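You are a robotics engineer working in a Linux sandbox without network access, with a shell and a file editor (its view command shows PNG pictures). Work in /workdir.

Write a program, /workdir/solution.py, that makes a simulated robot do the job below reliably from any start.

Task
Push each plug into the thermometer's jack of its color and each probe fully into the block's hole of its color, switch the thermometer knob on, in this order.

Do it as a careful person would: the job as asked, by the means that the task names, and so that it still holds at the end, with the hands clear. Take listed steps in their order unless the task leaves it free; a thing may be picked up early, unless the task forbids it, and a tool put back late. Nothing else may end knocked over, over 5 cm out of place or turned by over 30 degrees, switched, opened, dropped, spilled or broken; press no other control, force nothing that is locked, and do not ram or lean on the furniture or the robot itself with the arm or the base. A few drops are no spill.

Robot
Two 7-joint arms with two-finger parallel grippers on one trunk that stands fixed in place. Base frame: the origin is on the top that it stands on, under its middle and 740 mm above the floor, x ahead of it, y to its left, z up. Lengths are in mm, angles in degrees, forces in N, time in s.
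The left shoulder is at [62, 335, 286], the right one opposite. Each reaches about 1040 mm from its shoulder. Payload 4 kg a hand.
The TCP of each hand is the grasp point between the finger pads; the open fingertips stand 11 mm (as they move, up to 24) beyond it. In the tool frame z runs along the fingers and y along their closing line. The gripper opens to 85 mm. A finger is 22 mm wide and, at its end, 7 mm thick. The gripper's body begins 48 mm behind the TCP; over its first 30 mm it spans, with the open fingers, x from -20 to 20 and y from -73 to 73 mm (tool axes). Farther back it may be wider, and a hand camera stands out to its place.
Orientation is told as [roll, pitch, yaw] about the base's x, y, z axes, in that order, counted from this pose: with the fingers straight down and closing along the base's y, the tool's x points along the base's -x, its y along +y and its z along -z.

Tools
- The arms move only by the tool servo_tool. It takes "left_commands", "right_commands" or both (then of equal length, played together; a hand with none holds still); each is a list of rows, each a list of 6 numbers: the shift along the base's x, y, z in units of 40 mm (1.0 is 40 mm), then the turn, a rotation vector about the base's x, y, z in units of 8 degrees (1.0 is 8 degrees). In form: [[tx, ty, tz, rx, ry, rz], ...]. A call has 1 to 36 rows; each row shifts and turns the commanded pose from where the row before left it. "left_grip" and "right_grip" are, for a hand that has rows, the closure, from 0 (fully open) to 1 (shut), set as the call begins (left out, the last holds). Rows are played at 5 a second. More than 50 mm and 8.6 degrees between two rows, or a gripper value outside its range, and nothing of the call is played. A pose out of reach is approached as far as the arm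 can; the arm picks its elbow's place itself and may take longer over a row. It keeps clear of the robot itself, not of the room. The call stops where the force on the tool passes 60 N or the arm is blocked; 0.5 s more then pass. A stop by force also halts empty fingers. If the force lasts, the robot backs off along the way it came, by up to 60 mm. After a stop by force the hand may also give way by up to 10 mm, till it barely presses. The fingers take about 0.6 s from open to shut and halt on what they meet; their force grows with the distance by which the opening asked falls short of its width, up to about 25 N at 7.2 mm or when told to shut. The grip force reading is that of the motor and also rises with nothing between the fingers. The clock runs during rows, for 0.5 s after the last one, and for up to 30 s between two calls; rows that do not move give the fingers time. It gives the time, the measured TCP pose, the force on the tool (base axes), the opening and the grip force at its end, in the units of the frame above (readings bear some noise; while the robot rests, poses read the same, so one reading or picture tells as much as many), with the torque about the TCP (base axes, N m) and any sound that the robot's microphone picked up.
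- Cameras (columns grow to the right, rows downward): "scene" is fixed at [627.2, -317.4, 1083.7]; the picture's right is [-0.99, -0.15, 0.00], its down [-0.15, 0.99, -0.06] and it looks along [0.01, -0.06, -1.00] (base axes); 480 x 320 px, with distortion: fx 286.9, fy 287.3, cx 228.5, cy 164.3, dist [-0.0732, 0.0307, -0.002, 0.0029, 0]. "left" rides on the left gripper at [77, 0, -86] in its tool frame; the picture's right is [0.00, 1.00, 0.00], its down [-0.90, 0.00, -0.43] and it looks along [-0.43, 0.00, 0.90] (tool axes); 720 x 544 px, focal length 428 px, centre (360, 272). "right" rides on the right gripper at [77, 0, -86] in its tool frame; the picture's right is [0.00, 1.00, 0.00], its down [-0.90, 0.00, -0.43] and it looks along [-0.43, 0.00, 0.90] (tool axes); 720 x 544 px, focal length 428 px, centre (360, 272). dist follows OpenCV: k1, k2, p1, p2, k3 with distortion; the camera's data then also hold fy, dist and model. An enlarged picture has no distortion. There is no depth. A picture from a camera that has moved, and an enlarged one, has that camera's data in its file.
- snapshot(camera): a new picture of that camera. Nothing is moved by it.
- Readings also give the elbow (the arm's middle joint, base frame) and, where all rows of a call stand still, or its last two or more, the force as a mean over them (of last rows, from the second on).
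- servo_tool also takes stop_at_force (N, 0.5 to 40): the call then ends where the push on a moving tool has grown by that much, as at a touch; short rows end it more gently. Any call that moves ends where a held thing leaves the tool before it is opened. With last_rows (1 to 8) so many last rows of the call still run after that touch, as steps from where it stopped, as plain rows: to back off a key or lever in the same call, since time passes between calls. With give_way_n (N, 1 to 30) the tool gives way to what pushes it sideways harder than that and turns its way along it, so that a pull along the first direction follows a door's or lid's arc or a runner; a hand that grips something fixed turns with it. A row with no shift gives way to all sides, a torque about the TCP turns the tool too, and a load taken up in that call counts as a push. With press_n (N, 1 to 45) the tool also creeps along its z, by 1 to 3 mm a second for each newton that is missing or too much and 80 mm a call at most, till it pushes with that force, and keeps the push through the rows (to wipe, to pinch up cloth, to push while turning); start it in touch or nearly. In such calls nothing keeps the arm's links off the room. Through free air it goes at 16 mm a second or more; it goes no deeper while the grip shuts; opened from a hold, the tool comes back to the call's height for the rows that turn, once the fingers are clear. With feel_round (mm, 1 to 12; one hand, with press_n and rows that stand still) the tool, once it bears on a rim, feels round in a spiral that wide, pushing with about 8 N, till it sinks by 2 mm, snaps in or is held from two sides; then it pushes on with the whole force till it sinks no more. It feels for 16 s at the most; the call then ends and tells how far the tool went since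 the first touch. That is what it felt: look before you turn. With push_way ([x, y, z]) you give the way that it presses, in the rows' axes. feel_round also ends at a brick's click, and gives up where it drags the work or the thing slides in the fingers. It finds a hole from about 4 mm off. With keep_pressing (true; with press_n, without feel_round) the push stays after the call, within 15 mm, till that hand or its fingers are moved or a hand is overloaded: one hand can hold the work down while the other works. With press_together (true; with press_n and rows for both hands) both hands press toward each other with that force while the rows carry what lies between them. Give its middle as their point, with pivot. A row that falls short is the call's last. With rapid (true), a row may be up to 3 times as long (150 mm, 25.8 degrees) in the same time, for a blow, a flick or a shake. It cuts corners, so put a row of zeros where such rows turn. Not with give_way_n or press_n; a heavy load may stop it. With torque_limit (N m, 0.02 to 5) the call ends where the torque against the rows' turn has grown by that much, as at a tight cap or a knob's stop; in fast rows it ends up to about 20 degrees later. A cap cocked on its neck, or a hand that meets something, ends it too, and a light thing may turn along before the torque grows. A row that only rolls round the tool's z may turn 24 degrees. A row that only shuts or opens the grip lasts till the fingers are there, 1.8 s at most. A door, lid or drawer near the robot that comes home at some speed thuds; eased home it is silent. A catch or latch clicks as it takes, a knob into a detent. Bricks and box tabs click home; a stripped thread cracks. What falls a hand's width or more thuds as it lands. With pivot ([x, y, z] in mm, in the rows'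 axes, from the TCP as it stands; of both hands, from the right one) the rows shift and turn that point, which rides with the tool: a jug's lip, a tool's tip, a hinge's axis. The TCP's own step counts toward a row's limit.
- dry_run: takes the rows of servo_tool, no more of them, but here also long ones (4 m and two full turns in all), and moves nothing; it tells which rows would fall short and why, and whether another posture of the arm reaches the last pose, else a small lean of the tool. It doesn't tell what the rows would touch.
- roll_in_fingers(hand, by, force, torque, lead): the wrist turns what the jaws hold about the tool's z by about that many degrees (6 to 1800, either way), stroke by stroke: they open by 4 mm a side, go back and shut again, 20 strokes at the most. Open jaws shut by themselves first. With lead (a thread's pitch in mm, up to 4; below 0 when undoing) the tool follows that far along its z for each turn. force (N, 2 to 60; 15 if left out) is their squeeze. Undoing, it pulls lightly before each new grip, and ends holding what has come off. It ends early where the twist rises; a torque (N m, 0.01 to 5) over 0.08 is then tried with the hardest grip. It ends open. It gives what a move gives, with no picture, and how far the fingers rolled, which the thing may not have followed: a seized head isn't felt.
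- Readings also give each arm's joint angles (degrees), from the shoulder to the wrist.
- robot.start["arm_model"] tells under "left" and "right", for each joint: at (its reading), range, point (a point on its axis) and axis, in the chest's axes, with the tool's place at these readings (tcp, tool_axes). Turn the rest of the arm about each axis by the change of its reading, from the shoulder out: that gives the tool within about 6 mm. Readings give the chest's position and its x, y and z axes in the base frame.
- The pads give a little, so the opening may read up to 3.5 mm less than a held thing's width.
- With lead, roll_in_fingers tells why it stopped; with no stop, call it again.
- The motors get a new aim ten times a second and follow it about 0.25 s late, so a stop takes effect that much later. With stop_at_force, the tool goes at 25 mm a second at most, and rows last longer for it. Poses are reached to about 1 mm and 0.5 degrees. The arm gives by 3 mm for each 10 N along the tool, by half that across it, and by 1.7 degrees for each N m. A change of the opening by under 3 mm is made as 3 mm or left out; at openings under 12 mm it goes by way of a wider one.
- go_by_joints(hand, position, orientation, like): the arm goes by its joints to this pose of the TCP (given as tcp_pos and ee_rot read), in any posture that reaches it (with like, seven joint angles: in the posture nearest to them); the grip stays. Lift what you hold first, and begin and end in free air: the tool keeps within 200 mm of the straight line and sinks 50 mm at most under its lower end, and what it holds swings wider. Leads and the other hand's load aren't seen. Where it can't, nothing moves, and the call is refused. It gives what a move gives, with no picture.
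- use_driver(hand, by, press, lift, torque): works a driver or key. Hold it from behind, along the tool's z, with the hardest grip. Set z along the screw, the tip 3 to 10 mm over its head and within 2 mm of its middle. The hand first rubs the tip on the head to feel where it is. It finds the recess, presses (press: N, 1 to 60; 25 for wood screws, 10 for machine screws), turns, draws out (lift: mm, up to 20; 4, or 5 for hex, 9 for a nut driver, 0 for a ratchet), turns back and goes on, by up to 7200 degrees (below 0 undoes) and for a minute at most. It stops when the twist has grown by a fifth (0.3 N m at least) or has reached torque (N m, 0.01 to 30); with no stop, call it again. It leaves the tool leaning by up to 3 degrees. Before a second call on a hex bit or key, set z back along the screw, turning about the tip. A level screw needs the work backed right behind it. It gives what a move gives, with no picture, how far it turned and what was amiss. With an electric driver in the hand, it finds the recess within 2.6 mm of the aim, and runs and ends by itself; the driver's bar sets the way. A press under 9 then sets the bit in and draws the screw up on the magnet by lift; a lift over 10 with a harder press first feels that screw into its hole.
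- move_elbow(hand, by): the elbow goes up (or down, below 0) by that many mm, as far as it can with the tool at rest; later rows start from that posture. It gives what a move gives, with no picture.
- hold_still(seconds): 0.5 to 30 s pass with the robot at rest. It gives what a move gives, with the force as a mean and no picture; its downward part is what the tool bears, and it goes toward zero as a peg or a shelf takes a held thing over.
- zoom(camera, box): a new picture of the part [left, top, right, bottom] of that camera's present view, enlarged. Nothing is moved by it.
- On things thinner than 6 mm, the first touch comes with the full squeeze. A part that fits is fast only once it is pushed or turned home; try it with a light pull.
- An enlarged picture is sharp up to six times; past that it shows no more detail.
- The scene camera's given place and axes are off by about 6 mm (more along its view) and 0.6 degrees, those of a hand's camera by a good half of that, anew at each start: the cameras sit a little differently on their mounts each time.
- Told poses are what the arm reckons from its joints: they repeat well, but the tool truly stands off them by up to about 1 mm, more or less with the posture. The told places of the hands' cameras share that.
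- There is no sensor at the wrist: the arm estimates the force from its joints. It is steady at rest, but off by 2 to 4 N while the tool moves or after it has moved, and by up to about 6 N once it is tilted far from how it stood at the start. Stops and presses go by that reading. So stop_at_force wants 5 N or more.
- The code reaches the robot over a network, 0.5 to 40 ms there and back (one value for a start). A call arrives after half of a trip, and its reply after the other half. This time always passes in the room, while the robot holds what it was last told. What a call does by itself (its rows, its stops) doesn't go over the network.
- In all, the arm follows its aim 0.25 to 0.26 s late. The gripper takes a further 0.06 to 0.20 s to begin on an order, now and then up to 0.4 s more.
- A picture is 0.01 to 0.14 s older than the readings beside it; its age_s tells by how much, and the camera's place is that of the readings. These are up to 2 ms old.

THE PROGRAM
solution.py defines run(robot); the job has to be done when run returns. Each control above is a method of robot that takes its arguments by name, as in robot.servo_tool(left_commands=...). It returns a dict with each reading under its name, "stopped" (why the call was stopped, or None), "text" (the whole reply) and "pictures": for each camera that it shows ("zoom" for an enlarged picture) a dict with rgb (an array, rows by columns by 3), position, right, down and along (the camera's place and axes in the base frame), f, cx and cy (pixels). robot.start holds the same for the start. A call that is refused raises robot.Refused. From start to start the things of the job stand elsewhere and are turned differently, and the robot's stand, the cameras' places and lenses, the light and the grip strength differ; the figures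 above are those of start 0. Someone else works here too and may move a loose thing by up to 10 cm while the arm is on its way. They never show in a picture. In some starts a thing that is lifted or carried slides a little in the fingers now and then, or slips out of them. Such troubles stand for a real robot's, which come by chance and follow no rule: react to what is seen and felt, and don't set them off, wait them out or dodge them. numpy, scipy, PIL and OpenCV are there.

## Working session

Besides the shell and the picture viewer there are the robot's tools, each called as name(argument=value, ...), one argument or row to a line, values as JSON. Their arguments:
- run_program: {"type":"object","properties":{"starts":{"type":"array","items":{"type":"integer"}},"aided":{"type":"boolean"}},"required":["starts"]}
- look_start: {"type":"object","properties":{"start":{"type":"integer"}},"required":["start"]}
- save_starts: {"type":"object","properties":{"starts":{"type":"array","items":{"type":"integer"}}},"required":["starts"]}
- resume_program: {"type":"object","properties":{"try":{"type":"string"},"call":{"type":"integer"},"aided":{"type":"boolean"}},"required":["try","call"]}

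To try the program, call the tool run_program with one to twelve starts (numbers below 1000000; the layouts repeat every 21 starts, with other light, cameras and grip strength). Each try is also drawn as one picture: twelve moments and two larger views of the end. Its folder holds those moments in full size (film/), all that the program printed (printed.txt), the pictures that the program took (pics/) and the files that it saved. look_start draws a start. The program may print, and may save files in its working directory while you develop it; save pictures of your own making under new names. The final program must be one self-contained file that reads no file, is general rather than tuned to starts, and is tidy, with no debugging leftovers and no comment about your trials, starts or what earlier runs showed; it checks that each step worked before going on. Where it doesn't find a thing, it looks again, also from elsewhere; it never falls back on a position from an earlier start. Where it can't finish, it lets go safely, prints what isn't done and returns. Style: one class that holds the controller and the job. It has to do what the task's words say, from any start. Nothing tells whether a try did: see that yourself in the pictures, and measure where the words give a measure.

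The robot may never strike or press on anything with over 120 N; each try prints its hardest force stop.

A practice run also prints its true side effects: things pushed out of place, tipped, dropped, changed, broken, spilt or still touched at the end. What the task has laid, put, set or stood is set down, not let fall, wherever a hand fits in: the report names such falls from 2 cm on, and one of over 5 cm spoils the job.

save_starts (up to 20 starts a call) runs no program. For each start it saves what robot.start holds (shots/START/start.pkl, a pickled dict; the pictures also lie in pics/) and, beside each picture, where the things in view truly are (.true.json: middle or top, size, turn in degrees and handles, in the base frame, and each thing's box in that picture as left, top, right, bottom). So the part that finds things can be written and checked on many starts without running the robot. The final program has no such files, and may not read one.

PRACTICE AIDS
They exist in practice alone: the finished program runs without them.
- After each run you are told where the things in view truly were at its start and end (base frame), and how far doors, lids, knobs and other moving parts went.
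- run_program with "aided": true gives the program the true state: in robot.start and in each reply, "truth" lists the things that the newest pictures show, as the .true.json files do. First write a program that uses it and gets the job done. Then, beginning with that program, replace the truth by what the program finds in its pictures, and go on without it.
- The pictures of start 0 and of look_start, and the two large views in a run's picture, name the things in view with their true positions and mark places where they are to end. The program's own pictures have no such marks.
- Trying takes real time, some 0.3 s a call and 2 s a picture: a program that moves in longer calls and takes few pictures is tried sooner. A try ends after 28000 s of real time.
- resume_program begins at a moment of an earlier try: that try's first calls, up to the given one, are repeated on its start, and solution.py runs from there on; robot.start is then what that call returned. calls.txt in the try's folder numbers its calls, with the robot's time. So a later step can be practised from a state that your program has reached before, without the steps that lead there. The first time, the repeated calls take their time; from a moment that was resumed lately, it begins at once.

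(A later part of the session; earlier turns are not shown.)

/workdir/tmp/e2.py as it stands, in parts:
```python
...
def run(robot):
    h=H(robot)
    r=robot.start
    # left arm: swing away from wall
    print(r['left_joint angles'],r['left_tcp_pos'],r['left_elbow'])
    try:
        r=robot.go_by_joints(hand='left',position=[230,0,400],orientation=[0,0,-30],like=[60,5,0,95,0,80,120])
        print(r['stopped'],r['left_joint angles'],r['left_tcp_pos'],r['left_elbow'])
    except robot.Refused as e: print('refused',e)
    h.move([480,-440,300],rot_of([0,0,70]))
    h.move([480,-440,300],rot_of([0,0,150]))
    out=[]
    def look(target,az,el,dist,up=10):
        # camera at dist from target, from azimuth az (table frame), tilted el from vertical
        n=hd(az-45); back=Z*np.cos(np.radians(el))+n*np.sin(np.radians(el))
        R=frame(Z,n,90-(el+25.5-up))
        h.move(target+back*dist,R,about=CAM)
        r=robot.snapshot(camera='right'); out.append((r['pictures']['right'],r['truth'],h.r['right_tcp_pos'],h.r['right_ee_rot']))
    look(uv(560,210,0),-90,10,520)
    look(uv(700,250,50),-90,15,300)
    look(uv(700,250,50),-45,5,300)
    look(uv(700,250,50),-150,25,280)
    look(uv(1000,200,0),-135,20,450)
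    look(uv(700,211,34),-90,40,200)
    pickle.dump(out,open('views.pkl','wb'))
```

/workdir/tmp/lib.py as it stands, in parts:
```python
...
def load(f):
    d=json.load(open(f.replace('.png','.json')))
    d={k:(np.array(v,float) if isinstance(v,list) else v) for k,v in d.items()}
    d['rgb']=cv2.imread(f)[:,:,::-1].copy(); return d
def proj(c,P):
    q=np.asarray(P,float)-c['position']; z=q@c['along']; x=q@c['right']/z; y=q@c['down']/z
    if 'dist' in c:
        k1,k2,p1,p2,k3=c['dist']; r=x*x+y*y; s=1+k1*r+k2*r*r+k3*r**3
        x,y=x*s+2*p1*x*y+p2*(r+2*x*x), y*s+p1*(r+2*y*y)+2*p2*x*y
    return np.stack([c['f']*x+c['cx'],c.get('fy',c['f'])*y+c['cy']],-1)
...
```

View /workdir/tmp/a.png

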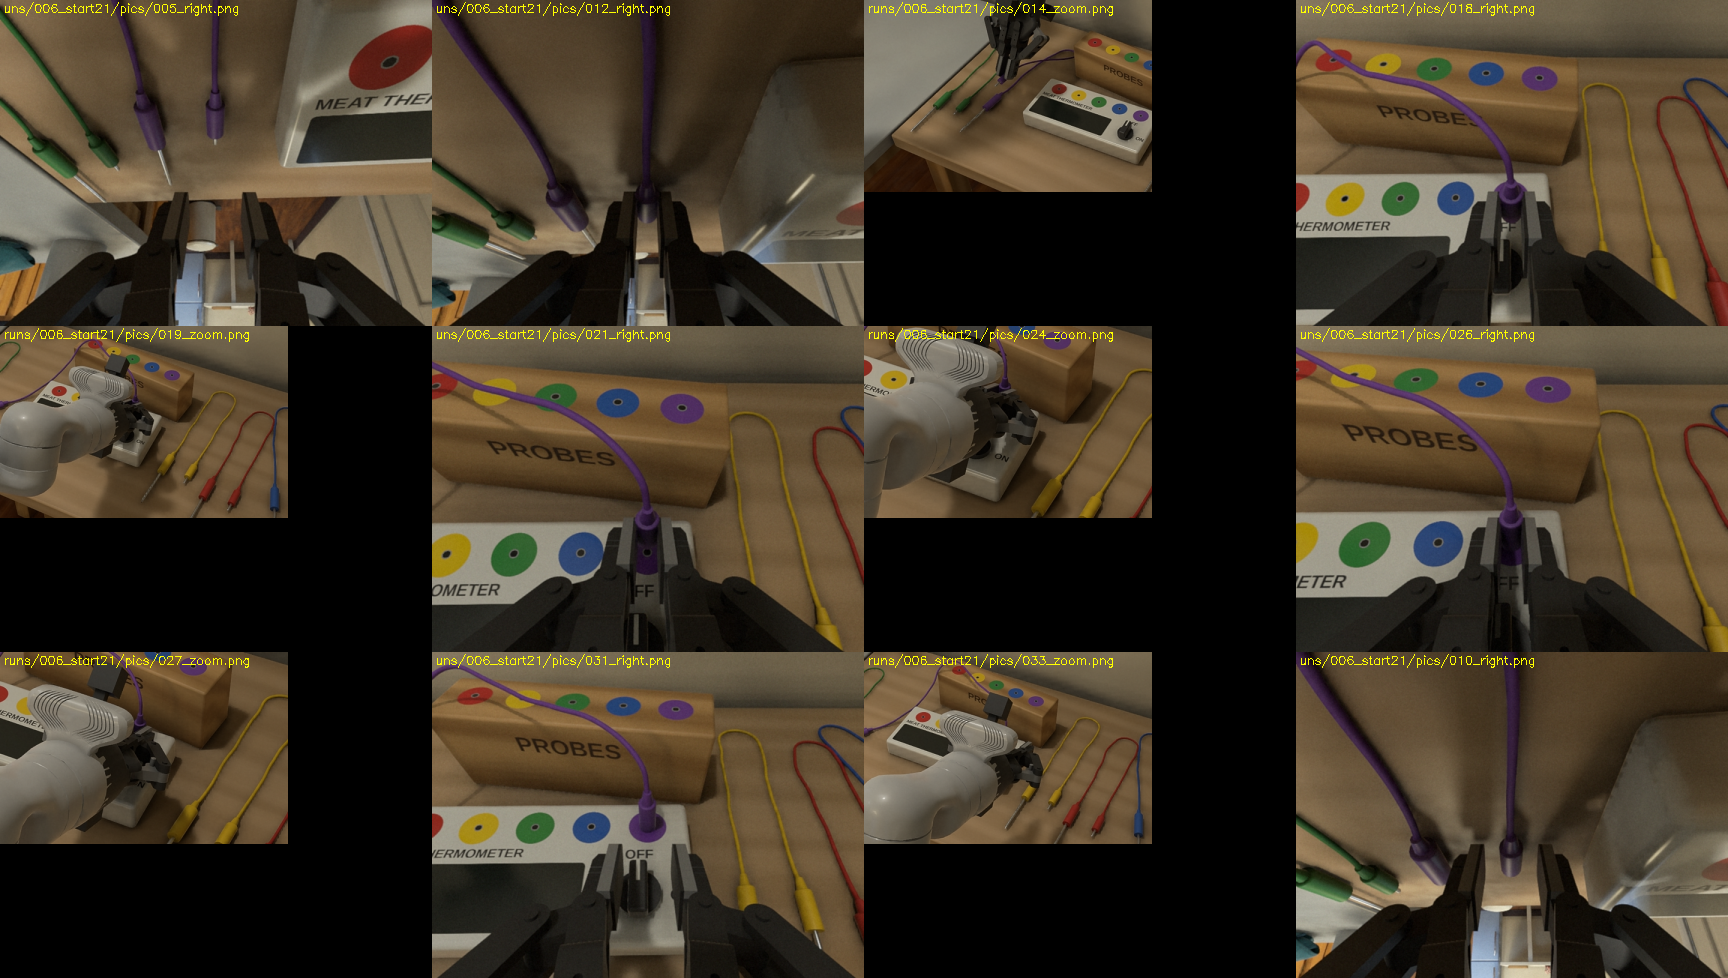

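```bash
cd /workdir; cat > tmp/c3.py <<'E'
import sys; sys.path.insert(0,'tmp')
import pickle,glob,numpy as np,cv2
from lib import *
np.set_printoptions(precision=2,suppress=True,linewidth=200)
U=np.array([1,-1,0])/2**.5;V=np.array([1,1,0])/2**.5
def chroma(rgb):
    f=cv2.GaussianBlur(rgb.astype(np.float32),(0,0),0.7)+6
    return np.log(f[...,0]/f[...,1]),np.log(f[...,2]/f[...,1]),f.max(2)
for d in sorted(glob.glob('runs/007*')):
    vs=pickle.load(open(d+'/views.pkl','rb'))
    c,truth=vs[0][:2]
    r,b,m=chroma(c['rgb'])
    def at(P,k=1):
        x,y=proj(c,P).astype(int); 
        return np.array([np.median(r[y-k:y+k+1,x-k:x+k+1]),np.median(b[y-k:y+k+1,x-k:x+k+1])]),int(np.median(m[y-k:y+k+1,x-k:x+k+1]))
    print(d[9:],'table',*at(U*650+V*50,15),'white',*at(U*300+V*200,15),'median',np.array([np.median(r[:340]),np.median(b[:340])]))
print(truth[0],truth[1])
E
python3 tmp/c3.py
```

```text
start0 table [ 0.24 -0.4 ] 105 white [ 0.03 -0.09] 172 median [ 0.19 -0.29]
start10 table [ 0.27 -0.42] 98 white [ 0.04 -0.08] 178 median [ 0.18 -0.3 ]
start14 table [ 0.24 -0.44] 114 white [ 0.04 -0.14] 161 median [ 0.2  -0.33]
start16 table [ 0.3  -0.43] 82 white [ 0.08 -0.11] 145 median [ 0.25 -0.3 ]
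start17 table [ 0.14 -0.3 ] 97 white [-0.04 -0.03] 175 median [ 0.12 -0.24]
start19 table [ 0.22 -0.33] 85 white [ 0.02 -0.05] 151 median [ 0.18 -0.25]
start22 table [ 0.2  -0.32] 127 white [ 0.02 -0.07] 168 median [ 0.19 -0.27]
start26 table [ 0.24 -0.37] 104 white [ 0.05 -0.12] 199 median [ 0.22 -0.32]
start3 table [ 0.23 -0.36] 93 white [ 0.04 -0.09] 142 median [ 0.21 -0.29]
start4 table [ 0.24 -0.42] 115 white [ 0.03 -0.1 ] 195 median [ 0.18 -0.31]
start5 table [ 0.2  -0.32] 74 white [-0.04  0.03] 138 median [ 0.13 -0.16]
start9 table [ 0.25 -0.36] 81 white [ 0.03 -0.05] 154 median [ 0.19 -0.25]
{'name': 'red lead', 'centre': [946.0, -433.0, 3.0], 'corners': [[882.0, -509.0, 6.0], [1022.0, -398.0, 1.0], [996.0, -370.0, 1.0], [852.0, -477.0, 7.0]], 'top_z': 7.0} {'name': 'red plug', 'centre': [865.0, -526.0, 6.0], 'size': [12.0, 12.0, 52.0], 'yaw': -47.0, 'tilt': 90, 'foot_top_z': [-1.0, 13.0]}
```

```bash
cd /workdir; python3 - <<'E'
import cv2,numpy as np
a=cv2.imread('runs/007_start0/pics/009_right.png')[270:470,90:260]
b=cv2.imread('runs/006_start21/pics/005_right.png')[100:320,180:400]
c=cv2.imread('runs/006_start21/pics/021_right.png')[270:470,280:440]
d=cv2.imread('runs/007_start0/pics/014_right.png')[20:200,440:680]
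ims=[cv2.resize(i,None,fx=600/i.shape[0],fy=600/i.shape[0],interpolation=cv2.INTER_CUBIC) for i in (a,b,c)]
im=np.hstack(ims); im=(255*(im/255.)**0.7).astype(np.uint8)
cv2.imwrite('tmp/a.png',im)
E
```

```text
(no output)
```

View /workdir/tmp/a.png

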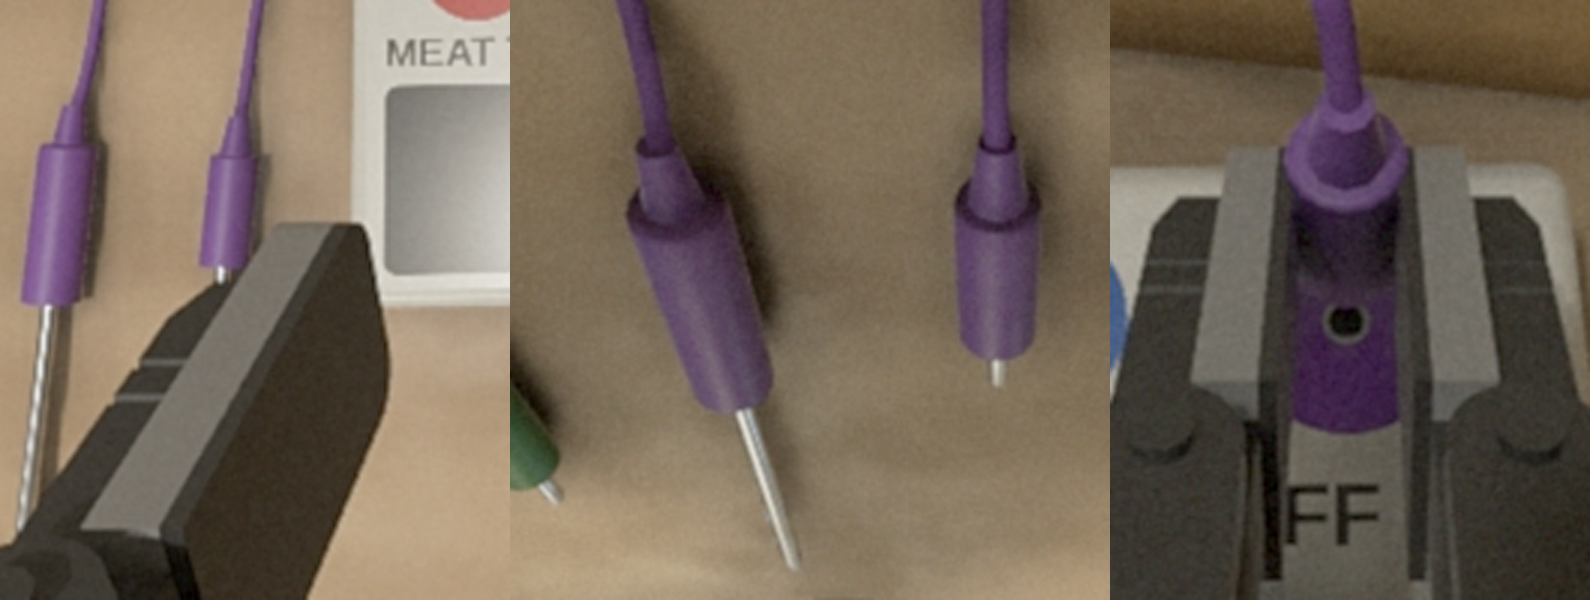

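```bash
mkdir -p /workdir/src; cd /workdir; cat > src/a_head.py <<'E'
"""Plugs five leads into a thermometer, stands their probes in a block and switches it on.

The right arm does the work and finds everything with its hand camera. A plug or probe (a
"part") is gripped from above with the hand leaning toward its cord, so that it can be stood
upright with the hand clear of the work. A part that lies out of reach for that grip is first
fetched and laid down in front of the thermometer. Lengths are in mm and angles in degrees.
"""
from itertools import product
from types import SimpleNamespace as Record

import cv2
import numpy as np
from scipy.optimize import least_squares
from scipy.spatial.transform import Rotation

UP = np.array([0.0, 0.0, 1.0])


class ThermometerJob:
    # Hue, its tolerance and the vividness of each colour, in log-chroma.
    COLOURS = {"red": (8, 26, 0.62), "yellow": (265, 32, 0.42), "green": (200, 36, 0.50),
               "blue": (132, 28, 0.50), "purple": (70, 32, 0.50)}
    # The parts: radius and half length of the body, and length of the pin or needle.
    PARTS = {"plug": Record(radius=6.0, half=14.0, pin=14.0),
             "probe": Record(radius=7.0, half=20.0, pin=70.0)}
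    # Thermometer and block: height, and reach in front of and behind the row of sockets.
    RACKS = {"plug": Record(top=34.0, front=84.0, back=20.0),
             "probe": Record(top=80.0, front=30.0, back=30.0)}
    RACK_HALF, SOCKET_STEP, DISC_RADIUS = 115.0, 42.0, 14.0
    KNOB_PLACE, KNOB_TOP = (78.0, -52.0), 53.0
    TABLE_DEPTH = 425.0
    CAMERA = np.array([77.0, 0.0, -86.0])

E
cat > src/b_geom.py <<'E'
    # ------------------------------------------------------------------ geometry

    @staticmethod
    def unit(vector):
        return vector / np.linalg.norm(vector, axis=-1, keepdims=True)

    @staticmethod
    def heading(angle):
        angle = np.radians(angle)
        return np.stack([np.cos(angle), np.sin(angle), np.zeros_like(angle)], -1)

    @staticmethod
    def bearing(vector):
        return float(np.degrees(np.arctan2(vector[1], vector[0])))

    @staticmethod
    def wrap(angle):
        return (angle + 180) % 360 - 180

    @staticmethod
    def turn(axis, angle):
        return Rotation.from_rotvec(np.radians(angle) * np.asarray(axis, float)).as_matrix()

    @staticmethod
    def angle_between(a, b):
        return float(np.degrees(np.arctan2(np.linalg.norm(np.cross(a, b)), a @ b)))

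    @staticmethod
    def leaning(axis, side, lean):
        """Tool axes for a hand on `side` of a rod, leaning toward `axis`, its camera's side."""
        cos, sin = np.cos(np.radians(lean)), np.sin(np.radians(lean))
        x, z = axis * cos - side * sin, -side * cos - axis * sin
        return np.stack([x, np.cross(z, x), z], 1)

    def on_rack(self, rack, along, behind=0.0):
        """A point of a rack's top, measured from the middle of its row of sockets."""
        return rack.centre + along * self.heading(rack.yaw) + behind * self.heading(rack.yaw + 90)

    def socket(self, rack, colour):
        return self.on_rack(rack, (rack.order.index(colour) - 2) * self.SOCKET_STEP)

E
cat > src/c_see.py <<'E'
    # ------------------------------------------------------------------ pictures

    def view_of(self, picture):
        """A picture with its camera, a soft mask for each colour and the fingers' shadow."""
        rgb = cv2.GaussianBlur(picture["rgb"].astype(np.float32), (0, 0), 0.7) + 6
        red, blue = np.log(rgb[..., 0] / rgb[..., 1]), np.log(rgb[..., 2] / rgb[..., 1])
        wood = np.clip((0.35 * red - 0.6 * blue) / 0.4825, 0, 1)
        vivid = np.hypot(red - 0.35 * wood, blue + 0.6 * wood)
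        hue = np.degrees(np.arctan2(blue + 0.3, red - 0.2))
        masks = {name: np.clip((vivid / level - 0.3) / 0.7, 0, 1)
                 * (np.abs(self.wrap(hue - middle)) < width)
                 for name, (middle, width, level) in self.COLOURS.items()}
        rows, columns = np.indices(red.shape) + 0.5
        rays = self.unit(np.dstack([columns - picture["cx"], rows - picture["cy"],
                                    np.full(red.shape, picture["f"])]))
        told = np.stack([picture[name] for name in ("right", "down", "along")], 1)
        view = Record(grey=rgb.mean(2), warmth=red - blue, vivid=vivid, masks=masks, rays=rays,
                      f=picture["f"], middle=np.array([picture["cx"], picture["cy"]]) - 0.5,
                      told_origin=np.array(picture["position"]), told_axes=told,
                      tool=(self.tcp, self.axes))
        view.origin, view.axes = self.mounted(view, self.mount)
        in_tool = rays @ (self.axes.T @ view.axes).T
        origin = (view.origin - self.tcp) @ self.axes
        hidden = np.zeros(red.shape, bool)
        for face in (12.0, -12.0):
            reach = (face - origin[0]) / np.minimum(in_tool[..., 0], -1e-3)
            y, z = (origin[k] + reach * in_tool[..., k] for k in (1, 2))
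            hidden |= (z < self.finger_reach(self.opening) + 1) & (np.abs(y) > self.opening / 2 - 0.7)
        view.open = (~hidden).astype(np.float32)
        return view

    @staticmethod
    def finger_reach(opening):
        """How far the fingertips stand beyond the TCP."""
        return float(np.interp(opening, [12, 34, 60, 85], [24, 23.3, 19, 11]))

    @staticmethod
    def mounted(view, mount):
        """The camera's place and axes, corrected for how it sits on its mount."""
        return (view.told_origin + view.told_axes @ mount[:3],
                view.told_axes @ Rotation.from_rotvec(mount[3:], degrees=True).as_matrix())

    @staticmethod
    def project(view, points):
        local = (points - view.origin) @ view.axes
        return view.f * local[..., :2] / np.maximum(local[..., 2:], 1.0) + view.middle

    def sample(self, view, image, points):
        """The image's values at a two-dimensional array of points in the room."""
        pixels = np.clip(self.project(view, points), -9, 9999).astype(np.float32)
        return cv2.remap(image, pixels[..., 0], pixels[..., 1], cv2.INTER_LINEAR)

    def plane_grid(self, centre, half, step=1.0, yaw=0.0):
        """A level square of points; columns run along `yaw` and rows to its left."""
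        span = np.arange(-half, half + step / 2, step)
        return (centre + span[None, :, None] * self.heading(yaw)
                + span[:, None, None] * self.heading(yaw + 90))

    @staticmethod
    def on_level(origin, rays, height):
        return origin + rays * ((height - origin[2]) / np.minimum(rays[..., 2:], -1e-3))

    # ------------------------------------------------------------------ thermometer and block

    def find_rack(self, view, kind, near, half, known=None):
        """Finds a row of five coloured discs at the height of this rack, or returns None."""
        size, step = self.RACKS[kind], 2.0
        grid = self.plane_grid(np.array([near[0], near[1], size.top]), half + 100, step)
        radius = np.hypot(*np.mgrid[-10:11, -10:11]) * step
        inside, ring = (radius > 5) & (radius < 13), (radius > 15.5) & (radius < 20)
        kernel = (inside / inside.sum() - ring / ring.sum()).astype(np.float32)
        discs = {name: cv2.filter2D(self.sample(view, mask * view.open, grid), -1, kernel)
                 for name, mask in view.masks.items()}
        slots = [discs[name] for name in known.order] if known else [np.max(list(discs.values()), 0)] * 5
        facing = self.bearing(near - self.shoulder) - 90
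        best, count = (0.0,), len(grid) - 100
        for yaw in known.yaw + np.arange(-30, 31, 1.5) if known else facing + np.arange(-90, 90, 1.5):
            shifts = np.round(50 + np.outer(np.arange(-2, 3), self.heading(yaw)[:2])
                              * self.SOCKET_STEP / step).astype(int)
            total = sum(disc[y:y + count, x:x + count] for disc, (x, y) in zip(slots, shifts))
            y, x = np.unravel_index(total.argmax(), total.shape)
            if total[y, x] > best[0]:
                best = total[y, x], yaw, grid[y + 50, x + 50], shifts + (x, y)
        if best[0] < (1.9 if known else 3.5):
            return None
        order = known.order if known else [max(discs, key=lambda name: discs[name][y, x])
                                           for x, y in best[3]]
        if len(set(order)) < 5:
            return None
        return Record(kind=kind, centre=best[2], yaw=float(best[1]), order=order, **vars(size))

    def disc_rims(self, view, rack):
        """Rays (camera axes) to the rims of a rack's discs, and each one's place in the row."""
        spokes = self.heading(np.arange(0, 360, 7.5))
        radii = self.DISC_RADIUS + np.arange(-4.375, 4.5, 0.25)
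        rays, places = [], []
        for slot, colour in enumerate(rack.order):
            centre = self.socket(rack, colour)
            points = centre + spokes[:, None] * radii[None, :, None]
            profile = self.sample(view, view.masks[colour], points)
            level = profile[:, :4].mean(1)
            others = sum(mask for name, mask in view.masks.items() if name != colour)
            good = ((level > 0.6) & (profile[:, -4:].mean(1) < 0.15)
                    & (self.sample(view, view.open - others, points).min(1) > 0.6))
            edge = self.DISC_RADIUS - 4.5 + 0.25 * np.minimum(profile[good] / level[good, None], 1).sum(1)
            rays.append((centre + spokes[good] * edge[:, None] - view.origin) @ view.axes)
            places.append(np.full(good.sum(), (slot - 2) * self.SOCKET_STEP))
        return np.concatenate(rays), np.concatenate(places)

    def rim_errors(self, view, mount, rims, top, pose):
        origin, axes = self.mounted(view, mount)
        points = self.on_level(origin, rims[0] @ axes.T, top)
        centres = np.array([pose[0], pose[1], top]) + rims[1][:, None] * self.heading(pose[2])
        return np.linalg.norm(points - centres, axis=1) - self.DISC_RADIUS - pose[3]

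    def refine_rack(self, view, rack):
        """The rack fitted to the rims of its discs, or None where too little of them shows."""
        for _ in range(2):
            rims = self.disc_rims(view, rack)
            if len(rims[1]) < 45 or np.ptp(rims[1]) < self.SOCKET_STEP:
                return None
            fit = least_squares(lambda pose: self.rim_errors(view, self.mount, rims, rack.top, pose),
                                [*rack.centre[:2], rack.yaw, 0.0], loss="soft_l1", f_scale=0.3)
            rack = Record(**{**vars(rack), "centre": np.array([*fit.x[:2], rack.top]), "yaw": fit.x[2]})
        return rack

    def calibrate(self, sightings):
        """Fits the camera's mount to (view, rack) pairs seen from several sides."""
        kinds = list(self.RACKS)
        rims = [self.disc_rims(view, rack) for view, rack in sightings]
        racks = {rack.kind: rack for _, rack in sightings}

        def errors(x):
            poses = dict(zip(kinds, x[6:].reshape(2, 4)))
            return np.concatenate([self.rim_errors(view, x[:6], rim, rack.top, poses[rack.kind])
                                   for (view, rack), rim in zip(sightings, rims)]
                                  + [x[:3] / 3.0, x[3:6] / 0.3])

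        start = np.concatenate([self.mount] + [[*racks[kind].centre[:2], racks[kind].yaw, 0.0]
                                               for kind in kinds])
        fit = least_squares(errors, start, loss="soft_l1", f_scale=0.6)
        return fit.x[:6], float(np.median(np.abs(fit.fun)))

    def find_table(self, view, rack):
        """The table's front edge: the longest step from dark to bright before the thermometer."""
        best, shade = (0.0,), np.log(view.grey)
        for yaw in rack.yaw + np.arange(-25, 25.1, 0.5):
            grid = self.plane_grid(rack.centre * (1, 1, 0), 330, 3.0, yaw)[:72]
            seen = self.sample(view, view.open, grid) > 0.99
            strip = self.sample(view, shade, grid)
            steps = (np.clip(strip[2:] - strip[:-2], -0.5, 0.5) * (seen[2:] & seen[:-2])).sum(1)
            if steps.max() > best[0]:
                best = steps.max(), yaw, grid[steps.argmax() + 1, 110]
        if best[0] < 12:
            return None
        return Record(yaw=best[1], front=best[2], along=self.heading(best[1]),
                      inward=self.heading(best[1] + 90))

    # ------------------------------------------------------------------ plugs and probes

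    def outside(self, origin, rays, part, pin=False):
        """How far each ray passes outside a part's coloured outline, or that of its pin."""
        size = self.PARTS[part.kind]
        offset, cos = origin - part.centre, rays @ part.axis
        sin = np.sqrt(np.maximum(1 - cos ** 2, 1e-6))
        across = np.abs(rays @ np.cross(part.axis, offset)) / sin
        along = (offset @ part.axis - cos * (rays @ offset)) / sin
        end, wide = size.half, 0.65 * size.radius
        pieces = [(-end - size.pin, -end, 2.0)] if pin else [
            (-end, end, size.radius), (end, end + 3, wide), (end + 3, end + 6, wide / 2 + 1.2),
            (end + 6, end + 10, 2.5), (end + 10, end + 14, 1.6)]
        return np.min([np.maximum(across - radius,
                                  np.abs(along - (low + high) / 2 * sin) - (high - low) / 2 * sin
                                  - np.abs(cos) * np.sqrt(np.maximum(radius ** 2 - across ** 2, 0)))
                       for low, high, radius in pieces], 0)

    def patch(self, view, part, margin):
        """The pixels round a part that nothing hides: rays, colour values and pixel size."""
        distance = np.linalg.norm(part.centre - view.origin)
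        x, y = self.project(view, part.centre).astype(int)
        half, stride = int((40 + margin) * 1.5 * view.f / distance), max(1, int(0.6 * view.f / distance))
        window = np.s_[max(y - half, 0):max(y + half, 0):stride, max(x - half, 0):max(x + half, 0):stride]
        rays = view.rays[window].reshape(-1, 3) @ view.axes.T
        others = sum(mask[window] for name, mask in view.masks.items() if name != part.colour)
        keep = ((view.open[window] - others).ravel() > 0.6) & (self.outside(view.origin, rays, part) < margin)
        return Record(origin=view.origin, rays=rays[keep], pixel=distance / view.f, stride=stride,
                      values=view.masks[part.colour][window].ravel()[keep])

    def fit_outline(self, views, shape, start, spread, blurs=(1.5, 0.0)):
        """Fits shape(x), a part, to its colour in the views; x stays within about `spread` of 0.

        The part comes back with its misfit (0 is perfect) and the share of it that was seen.
        """
        x = np.array(start, float)
        for blur in blurs:
            patches = [self.patch(view, shape(x), 3 + 3 * blur) for view in views]

            def cover(patch, part):
                soft = max(blur, 0.55 * patch.pixel)
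                return 0.5 - 0.5 * np.tanh(self.outside(patch.origin, patch.rays, part) / (2 * soft))

            def errors(x):
                part = shape(x)
                return np.concatenate([(cover(p, part) - p.values) * p.pixel * p.stride for p in patches]
                                      + [0.5 * x / spread])

            x = least_squares(errors, x, max_nfev=20, xtol=1e-3, ftol=1e-4, method="lm").x
        part = shape(x)
        size = self.PARTS[part.kind]
        wrong, seen = [], []
        for patch in patches:
            model = cover(patch, part)
            wrong.append(np.sum((model - patch.values) ** 2) / max(model.sum(), 1.0))
            seen.append(model.sum() * (patch.pixel * patch.stride) ** 2 / (4 * size.radius * size.half))
        part.misfit, part.seen = float(np.average(wrong, weights=np.add(seen, 1e-6))), min(seen)
        return part

    def fit_lying(self, views, part, free):
        """Refines a part's pose; its height and slope are `free` only with two views or more."""
        yaw, slope = self.bearing(part.axis), np.degrees(np.arcsin(part.axis[2]))

        def shape(x):
            rise = np.radians(slope + x[4])
            return Record(colour=part.colour, kind=part.kind, centre=part.centre + x[:3],
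                          axis=self.heading(yaw + x[3]) * np.cos(rise) + UP * np.sin(rise))

        spread = np.array([20, 20, 10, 40, 20] if free else [20, 20, 0.05, 40, 0.1])
        return self.fit_outline(views, shape, np.zeros(5), spread)

    def within(self, rack, points, margin=0.0):
        """Whether points lie over a rack."""
        offset = points - rack.centre
        behind = offset @ self.heading(rack.yaw + 90)
        return ((np.abs(offset @ self.heading(rack.yaw)) < self.RACK_HALF + margin)
                & (behind > -rack.front - margin) & (behind < rack.back + margin))

    def seated_part(self, colour, kind):
        centre = self.socket(self.racks[kind], colour) + self.PARTS[kind].half * UP
        return Record(colour=colour, kind=kind, centre=centre, axis=UP)

    def find_parts(self, view, colour):
        """The plugs and probes of a colour that lie loose in the view, best fit first."""
        rays = view.rays @ view.axes.T
        mask = (view.masks[colour] * view.open > 0.45) & (rays[..., 2] < -0.25)
        for kind, rack in self.racks.items():
            on_top = self.on_level(view.origin, rays[mask], rack.top)
            loose = np.linalg.norm(on_top - self.socket(rack, colour), axis=1) > self.DISC_RADIUS + 2
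            if (colour, kind) in self.seated:
                loose &= self.outside(view.origin, rays[mask], self.seated_part(colour, kind)) > 2.5
            mask[mask] = loose
        mask = cv2.morphologyEx(mask.astype(np.uint8), cv2.MORPH_CLOSE, np.ones((3, 3), np.uint8))
        pixel = (view.origin[2] - 6) / np.maximum(-rays[..., 2], 0.25) / view.f
        width = cv2.distanceTransform(mask, cv2.DIST_L2, 5) * pixel
        count, labels = cv2.connectedComponents((width > 3.9).astype(np.uint8))
        found = []
        for label in range(1, count):
            blob = rays[labels == label]
            floor = 0.0
            for rack in self.racks.values():
                if self.within(rack, self.on_level(view.origin, blob.mean(0), rack.top + 6)):
                    floor = rack.top
            points = self.on_level(view.origin, blob, floor + 6.5)
            centre = points.mean(0)
            inward = (centre - self.table.front) @ self.table.inward
            if (len(points) < 8 or width[labels == label].max() > 11
                    or not -15 < inward < self.TABLE_DEPTH + 15 or np.ptp(points, axis=0).max() > 80):
                continue
            axis = np.linalg.eigh(np.cov(points.T))[1][:, 2]
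            guesses = [Record(colour=colour, kind=kind, axis=self.heading(self.bearing(axis) + flip),
                              centre=np.array([*centre[:2], floor + size.radius]))
                       for (kind, size), flip in product(self.PARTS.items(), (0, 180))
                       if (colour, kind) not in self.seated]
            fits = [self.fit_lying([view], guess, False) for guess in guesses]
            found += sorted((fit for fit in fits if fit.seen > 0.5), key=lambda fit: fit.misfit)[:1]
        return sorted((part for part in found if part.misfit < 0.3), key=lambda part: part.misfit)

E
cat > tmp/tv.py <<'E'
import sys,pickle,glob,time,numpy as np,cv2
src=''.join(open('src/'+f).read() for f in('a_head.py','b_geom.py','c_see.py'))
exec(src)
np.set_printoptions(precision=2,suppress=True,linewidth=200)
R0=np.diag([-1.,1,-1])
U=np.array([1,-1,0])/2**.5;V=np.array([1,1,0])/2**.5
for d in sorted(glob.glob('runs/007*')):
    if len(sys.argv)>1 and d[14:] not in sys.argv[1:]: continue
    vs=pickle.load(open(d+'/views.pkl','rb'))
    j=ThermometerJob.__new__(ThermometerJob); j.mount=np.zeros(6); j.opening=85; j.shoulder=np.array([60,-330,286.]); j.seated=set()
    views=[]
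    t=time.time()
    for c,truth,p,e in vs:
        j.tcp=np.array(p); j.axes=Rotation.from_euler('xyz',e,degrees=True).as_matrix()@R0
        views.append(j.view_of(c))
    j.racks={k:j.find_rack(views[0],k,np.array([545,-300,0.]),300) for k in j.RACKS}
    S=[]
    for v in views[1:4]+views[5:]:
        for k in j.RACKS:
            r=j.find_rack(v,k,j.racks[k].centre,30,j.racks[k]); r=r and j.refine_rack(v,r)
            if r: S.append((v,r))
    j.mount,res=j.calibrate(S)
    for v in views: v.origin,v.axes=j.mounted(v,j.mount)
    print(d[9:],len(S),'mount',j.mount,'res %.2f'%res, 'spread',[np.ptp([j.refine_rack(v,r).centre for v,r in S if r.kind==k],axis=0)[:2] for k in j.RACKS])
    for k in j.RACKS: j.racks[k]=j.refine_rack(views[1],j.racks[k])
    j.table=j.find_table(views[0],j.racks['plug'])
    T={t['name']:t for v in vs for t in v[1]}
    print('   table',j.table.yaw.round(1),(j.table.front@V).round(1),'knob err',j.on_rack(j.racks['plug'],*j.KNOB_PLACE)[:2]-T['thermometer knob']['centre'][:2],'%.1fs'%(time.time()-t),j.racks['plug'].order==j.racks['probe'].order)
    got=set();out=[]
    for i in (0,4):
        for col in j.COLOURS:
            for p in j.find_parts(views[i],col):
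                tt=T.get(f'{col} {p.kind}')
                if not tt: out.append(f'{i}:{col} {p.kind} ?');continue
                e=j.heading(tt['yaw']+90); c=np.array(tt['centre'])+e*(2 if p.kind=='plug' else 30)
                err=np.linalg.norm((p.centre-c)[:2]); ang=j.angle_between(e,p.axis)
                if err<3 and ang<6: got.add((col,p.kind)); out.append('%.1f/%.2f'%(err,p.misfit))
                else: out.append(f'[{i}:{col} {p.kind} BAD {err:.0f} {ang:.0f} {p.misfit:.2f}]')
    print('   ',len(got),' '.join(out),'%.1fs'%(time.time()-t))
E
python3 tmp/tv.py
```

```text
start0 7 mount [ 0.89 -0.78  0.41  0.02 -0.45 -0.07] res 0.37 spread [array([1.85, 0.77]), array([1.92, 0.67])]
   table -44.5 5.7 knob err [3.33 0.9 ] 0.9s True
    2 [0:red plug BAD 5 0 0.06] [0:red probe BAD 5 1 0.06] [0:yellow probe BAD 5 0 0.06] [0:yellow plug BAD 6 1 0.07] [0:green probe BAD 4 1 0.05] [0:green plug BAD 5 0 0.05] [0:purple probe BAD 4 0 0.04] [0:purple plug BAD 4 0 0.05] 2.6/0.04 2.6/0.05 [4:yellow plug BAD 3 0 0.04] [4:yellow probe BAD 3 1 0.05] [4:blue plug BAD 4 1 0.12] [4:blue probe BAD 3 1 0.12] 1.9s
start10 6 mount [ 2.15 -5.78 -1.92 -0.57 -0.51 -1.2 ] res 0.20 spread [array([0.26, 0.23]), array([0.18, 0.19])]
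   table -44.4 0.4 knob err [1.69 0.17] 0.9s True
    5 [0:red probe BAD 8 2 0.06] [0:yellow probe BAD 7 2 0.07] [0:yellow plug BAD 8 3 0.08] [0:green probe BAD 4 0 0.05] [0:green plug BAD 3 1 0.06] 2.6/0.05 1.8/0.05 1.4/0.03 2.5/0.04 [4:yellow plug BAD 3 1 0.05] 1.6/0.06 [4:blue plug BAD 46 1 0.10] [4:blue plug BAD 6 2 0.14] 1.8s
start14 7 mount [-0.77  2.31 -0.86 -0.17 -0.24 -1.38] res 0.27 spread [array([0.57, 0.72]), array([0.68, 0.59])]
   table -43.5 3.5 knob err [ 3.59 -1.14] 0.8s True
    6 [0:red probe BAD 11 2 0.12] [0:yellow probe BAD 8 3 0.05] [0:yellow plug BAD 10 4 0.07] [0:green probe BAD 4 1 0.04] 2.9/0.05 [0:purple plug BAD 3 1 0.04] [0:purple probe BAD 3 1 0.05] 1.9/0.05 2.1/0.12 2.6/0.04 1.6/0.06 [4:blue plug BAD 44 2 0.10] 1.3/0.14 1.7s
start16 7 mount [ 1.05 -2.33 -7.68 -0.37 -0.24  0.04] res 0.20 spread [array([0.21, 0.25]), array([0.27, 0.1 ])]
   table -44.7 1.2 knob err [1.09 0.56] 0.8s True
    10 1.9/0.07 2.0/0.06 [0:yellow plug BAD 3 2 0.08] 0.4/0.06 0.3/0.06 0.7/0.04 0.2/0.04 1.8/0.04 2.1/0.04 0.8/0.05 1.8/0.06 1.3/0.12 0.5/0.12 1.7s
start17 7 mount [-0.18  3.48 -0.09 -0.04 -0.67  0.  ] res 0.21 spread [array([0.16, 0.44]), array([0.38, 0.24])]
   table -44.9 1.8 knob err [-0.5  -0.78] 0.8s True
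    10 [0:red probe BAD 4 0 0.08] [0:red plug BAD 4 3 0.08] [0:yellow plug BAD 4 1 0.06] 2.9/0.07 2.2/0.04 2.5/0.04 2.1/0.05 1.8/0.06 2.2/0.07 2.1/0.07 2.7/0.05 2.2/0.06 1.5/0.09 1.6/0.09 1.9sTraceback (most recent call last):
  File "/workdir/tmp/tv.py", line 24, in <module>
    print(d[9:],len(S),'mount',j.mount,'res %.2f'%res, 'spread',[np.ptp([j.refine_rack(v,r).centre for v,r in S if r.kind==k],axis=0)[:2] for k in j.RACKS])
                                                                         ^^^^^^^^^^^^^^^^^^^^^^^^^
AttributeError: 'NoneType' object has no attribute 'centre'
```

```bash
cd /workdir; cat > tmp/tv2.py <<'E'
import sys,pickle,glob,time,numpy as np,cv2
src=''.join(open('src/'+f).read() for f in('a_head.py','b_geom.py','c_see.py'))
exec(src)
np.set_printoptions(precision=2,suppress=True,linewidth=200)
R0=np.diag([-1.,1,-1])
for d in sorted(glob.glob('runs/007*')):
    vs=pickle.load(open(d+'/views.pkl','rb'))
    j=ThermometerJob.__new__(ThermometerJob); j.mount=np.zeros(6); j.opening=85; j.shoulder=np.array([60,-330,286.]); j.seated=set()
    views=[]
    for c,truth,p,e in vs:
        j.tcp=np.array(p); j.axes=Rotation.from_euler('xyz',e,degrees=True).as_matrix()@R0
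        views.append(j.view_of(c))
    j.racks={k:j.find_rack(views[0],k,np.array([545,-300,0.]),300) for k in j.RACKS}
    obs=[]
    for i,v in enumerate(views):
        for ki,k in enumerate(j.RACKS):
            r=j.find_rack(v,k,j.racks[k].centre,30,j.racks[k]); r=r and j.refine_rack(v,r)
            if not r: continue
            rays,pl=j.disc_rims(v,r)
            for s in np.unique(pl):
                m=pl==s
                if m.sum()<40: continue
                P=j.on_level(v.origin,rays[m]@v.axes.T,r.top)
                f=least_squares(lambda x:np.hypot(*(P[:,:2]-x[:2]).T)-x[2],[*P.mean(0)[:2],14],loss='soft_l1',f_scale=.2)
                q=(np.r_[f.x[:2],r.top]-v.origin)@v.axes
                obs.append((i,ki,s/42,q[:2]/q[2]*v.f,f.x[2]))
    def res(x,free):
        out=[]
        for i,ki,s,px,_ in obs:
            o,A=j.mounted(views[i],x[:6]); r=x[6+5*ki:11+5*ki]
            P=np.array([r[0],r[1],r[2]])+s*r[4]*j.heading(r[3]); q=(P-o)@A
            n=q[:2]/q[2]
            out.append(n*(1+x[17]*(n@n))*views[i].f*(1+x[16])-px)
        return np.r_[np.ravel(out),x[16]*free[0],x[17]*free[1],(x[8]-34)*free[2],(x[13]-80)*free[2],x[:3]/30,x[3:6]/3]
    x0=np.r_[np.zeros(6),j.racks['plug'].centre,j.racks['plug'].yaw,42,j.racks['probe'].centre,j.racks['probe'].yaw,42,0,0]
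    for free in([1e4,1e4,10],[0,0,10]):
        f=least_squares(res,x0,args=(free,)); r=f.fun[:2*len(obs)].reshape(-1,2); I=np.array([o[0] for o in obs])
        print(d[9:],f.x[:6],'z',f.x[[8,13]],'step',f.x[[10,15]],'f,k %.3f %.3f'%tuple(f.x[16:]),'rms',np.array([np.sqrt((r[I==i]**2).mean()) if (I==i).any() else 0 for i in range(6)]))
print(np.array([o[4] for o in obs]))
E
python3 tmp/tv2.py
```

```text
start0 [ 0.98 -1.09  0.23 -0.09 -0.53  0.2 ] z [34.   79.99] step [41.96 42.06] f,k -0.000 -0.000 rms [0.27 1.03 1.02 0.77 0.21 0.48]
start0 [ 1.31 -1.72  3.11 -0.2  -0.6   0.17] z [34.01 79.99] step [41.88 41.96] f,k -0.011 0.007 rms [0.27 1.03 1.01 0.73 0.15 0.46]
start10 [-0.8  -4.81 -1.45 -0.36 -0.03 -0.35] z [33.98 80.  ] step [41.99 41.96] f,k -0.000 -0.000 rms [0.28 0.56 0.27 0.35 0.35 0.58]
start10 [-0.62 -5.13  0.22 -0.42 -0.07 -0.37] z [33.98 80.  ] step [41.92 41.91] f,k -0.006 0.003 rms [0.25 0.56 0.23 0.33 0.4  0.59]
start14 [-3.38  2.75 -1.91 -0.1   0.03 -0.05] z [33.98 80.  ] step [42.22 42.19] f,k -0.000 -0.000 rms [0.25 0.68 0.49 0.33 0.26 0.24]
start14 [-3.03  2.25  0.44 -0.18 -0.03 -0.08] z [33.98 80.  ] step [42.08 42.11] f,k -0.007 -0.001 rms [0.13 0.7  0.46 0.29 0.2  0.18]
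start16 [ 0.63 -1.73 -8.1  -0.27 -0.19  0.22] z [33.98 80.01] step [42.1  42.07] f,k -0.000 -0.000 rms [0.09 0.22 0.15 0.13 0.17 0.23]
start16 [ 0.78 -1.96 -6.93 -0.31 -0.22  0.21] z [33.99 80.01] step [42.08 42.03] f,k -0.005 0.003 rms [0.08 0.21 0.15 0.12 0.16 0.2 ]
start17 [-1.92  3.02  0.32 -0.13 -0.29 -0.04] z [34.02 80.  ] step [41.92 41.95] f,k 0.000 0.000 rms [0.22 0.53 0.39 0.34 0.62 0.69]
start17 [-2.25  3.68 -2.31 -0.02 -0.23 -0.01] z [34.02 79.99] step [42.02 42.05] f,k 0.010 -0.004 rms [0.25 0.53 0.35 0.34 0.48 0.62]
start19 [-1.9  -3.03 -3.12  0.2  -0.2  -0.13] z [34. 80.] step [41.91 41.94] f,k 0.000 0.000 rms [0.1  0.4  0.22 0.14 0.24 0.13]
start19 [-1.91 -2.97 -3.29  0.21 -0.2  -0.12] z [34. 80.] step [41.93 41.95] f,k -0.000 0.002 rms [0.09 0.4  0.23 0.14 0.23 0.13]
start22 [-2.65 -1.08  2.93 -0.48  0.21 -0.6 ] z [34.   80.01] step [42.1  41.93] f,k 0.000 0.000 rms [0.26 0.74 0.6  0.38 0.74 0.63]
start22 [-2.92 -0.59  0.77 -0.39  0.27 -0.59] z [34.   80.01] step [42.1  41.99] f,k 0.008 -0.002 rms [0.21 0.76 0.56 0.37 0.7  0.59]
start26 [-0.69  0.29  1.44 -0.11  0.15  0.08] z [33.99 80.  ] step [41.96 42.  ] f,k -0.000 0.000 rms [0.07 0.17 0.16 0.13 0.02 0.06]
start26 [-0.64  0.25  1.7  -0.11  0.14  0.08] z [33.99 80.  ] step [41.96 41.99] f,k -0.001 0.001 rms [0.06 0.17 0.16 0.12 0.03 0.06]
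start3 [ 4.31  0.95 -2.96  0.39 -0.15 -0.36] z [34. 80.] step [42.04 42.11] f,k -0.000 -0.000 rms [0.21 0.59 0.39 0.32 0.45 0.35]
start3 [ 4.61  0.17 -0.25  0.25 -0.2  -0.39] z [34. 80.] step [42.03 42.04] f,k -0.009 0.001 rms [0.17 0.6  0.39 0.31 0.16 0.25]
start4 [ 1.05  5.06 -0.68 -0.02 -0.24  0.16] z [33.99 80.01] step [41.97 41.97] f,k -0.000 0.000 rms [0.07 0.13 0.19 0.13 0.15 0.16]
start4 [ 1.13  5.06 -0.39 -0.02 -0.26  0.17] z [33.99 80.01] step [41.97 41.98] f,k -0.002 0.003 rms [0.07 0.13 0.18 0.12 0.13 0.16]
start5 [-0.61 -0.36 -2.68 -0.11  0.09 -0.14] z [33.99 80.  ] step [42.1  42.14] f,k -0.000 -0.000 rms [0.16 0.29 0.19 0.11 0.17 0.17]
start5 [-0.36 -0.7  -0.95 -0.16  0.05 -0.16] z [33.99 80.  ] step [42.   42.07] f,k -0.005 0.000 rms [0.08 0.29 0.15 0.1  0.13 0.16]
start9 [-1.21 -2.25 -3.46 -0.5   0.2  -0.04] z [34.   79.99] step [42.15 42.09] f,k -0.000 -0.000 rms [0.31 1.12 0.8  0.46 0.21 0.4 ]
start9 [-1.18 -2.68 -2.31 -0.57  0.2  -0.07] z [34.   79.99] step [42.13 42.05] f,k -0.003 -0.003 rms [0.33 1.09 0.83 0.48 0.1  0.37]
[12.64 13.34 13.07 13.37 13.34 13.63 13.56 12.98 14.04 13.16 13.27 13.55 13.59 13.66 13.68 13.33 14.05 13.56 13.38 13.55 13.25 13.98 13.1  13.52 13.31 13.53 13.57 13.74 13.66 13.26 14.   13.1  13.99
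 13.51 13.29 13.5  13.82 13.68 13.25 14.  ]
```

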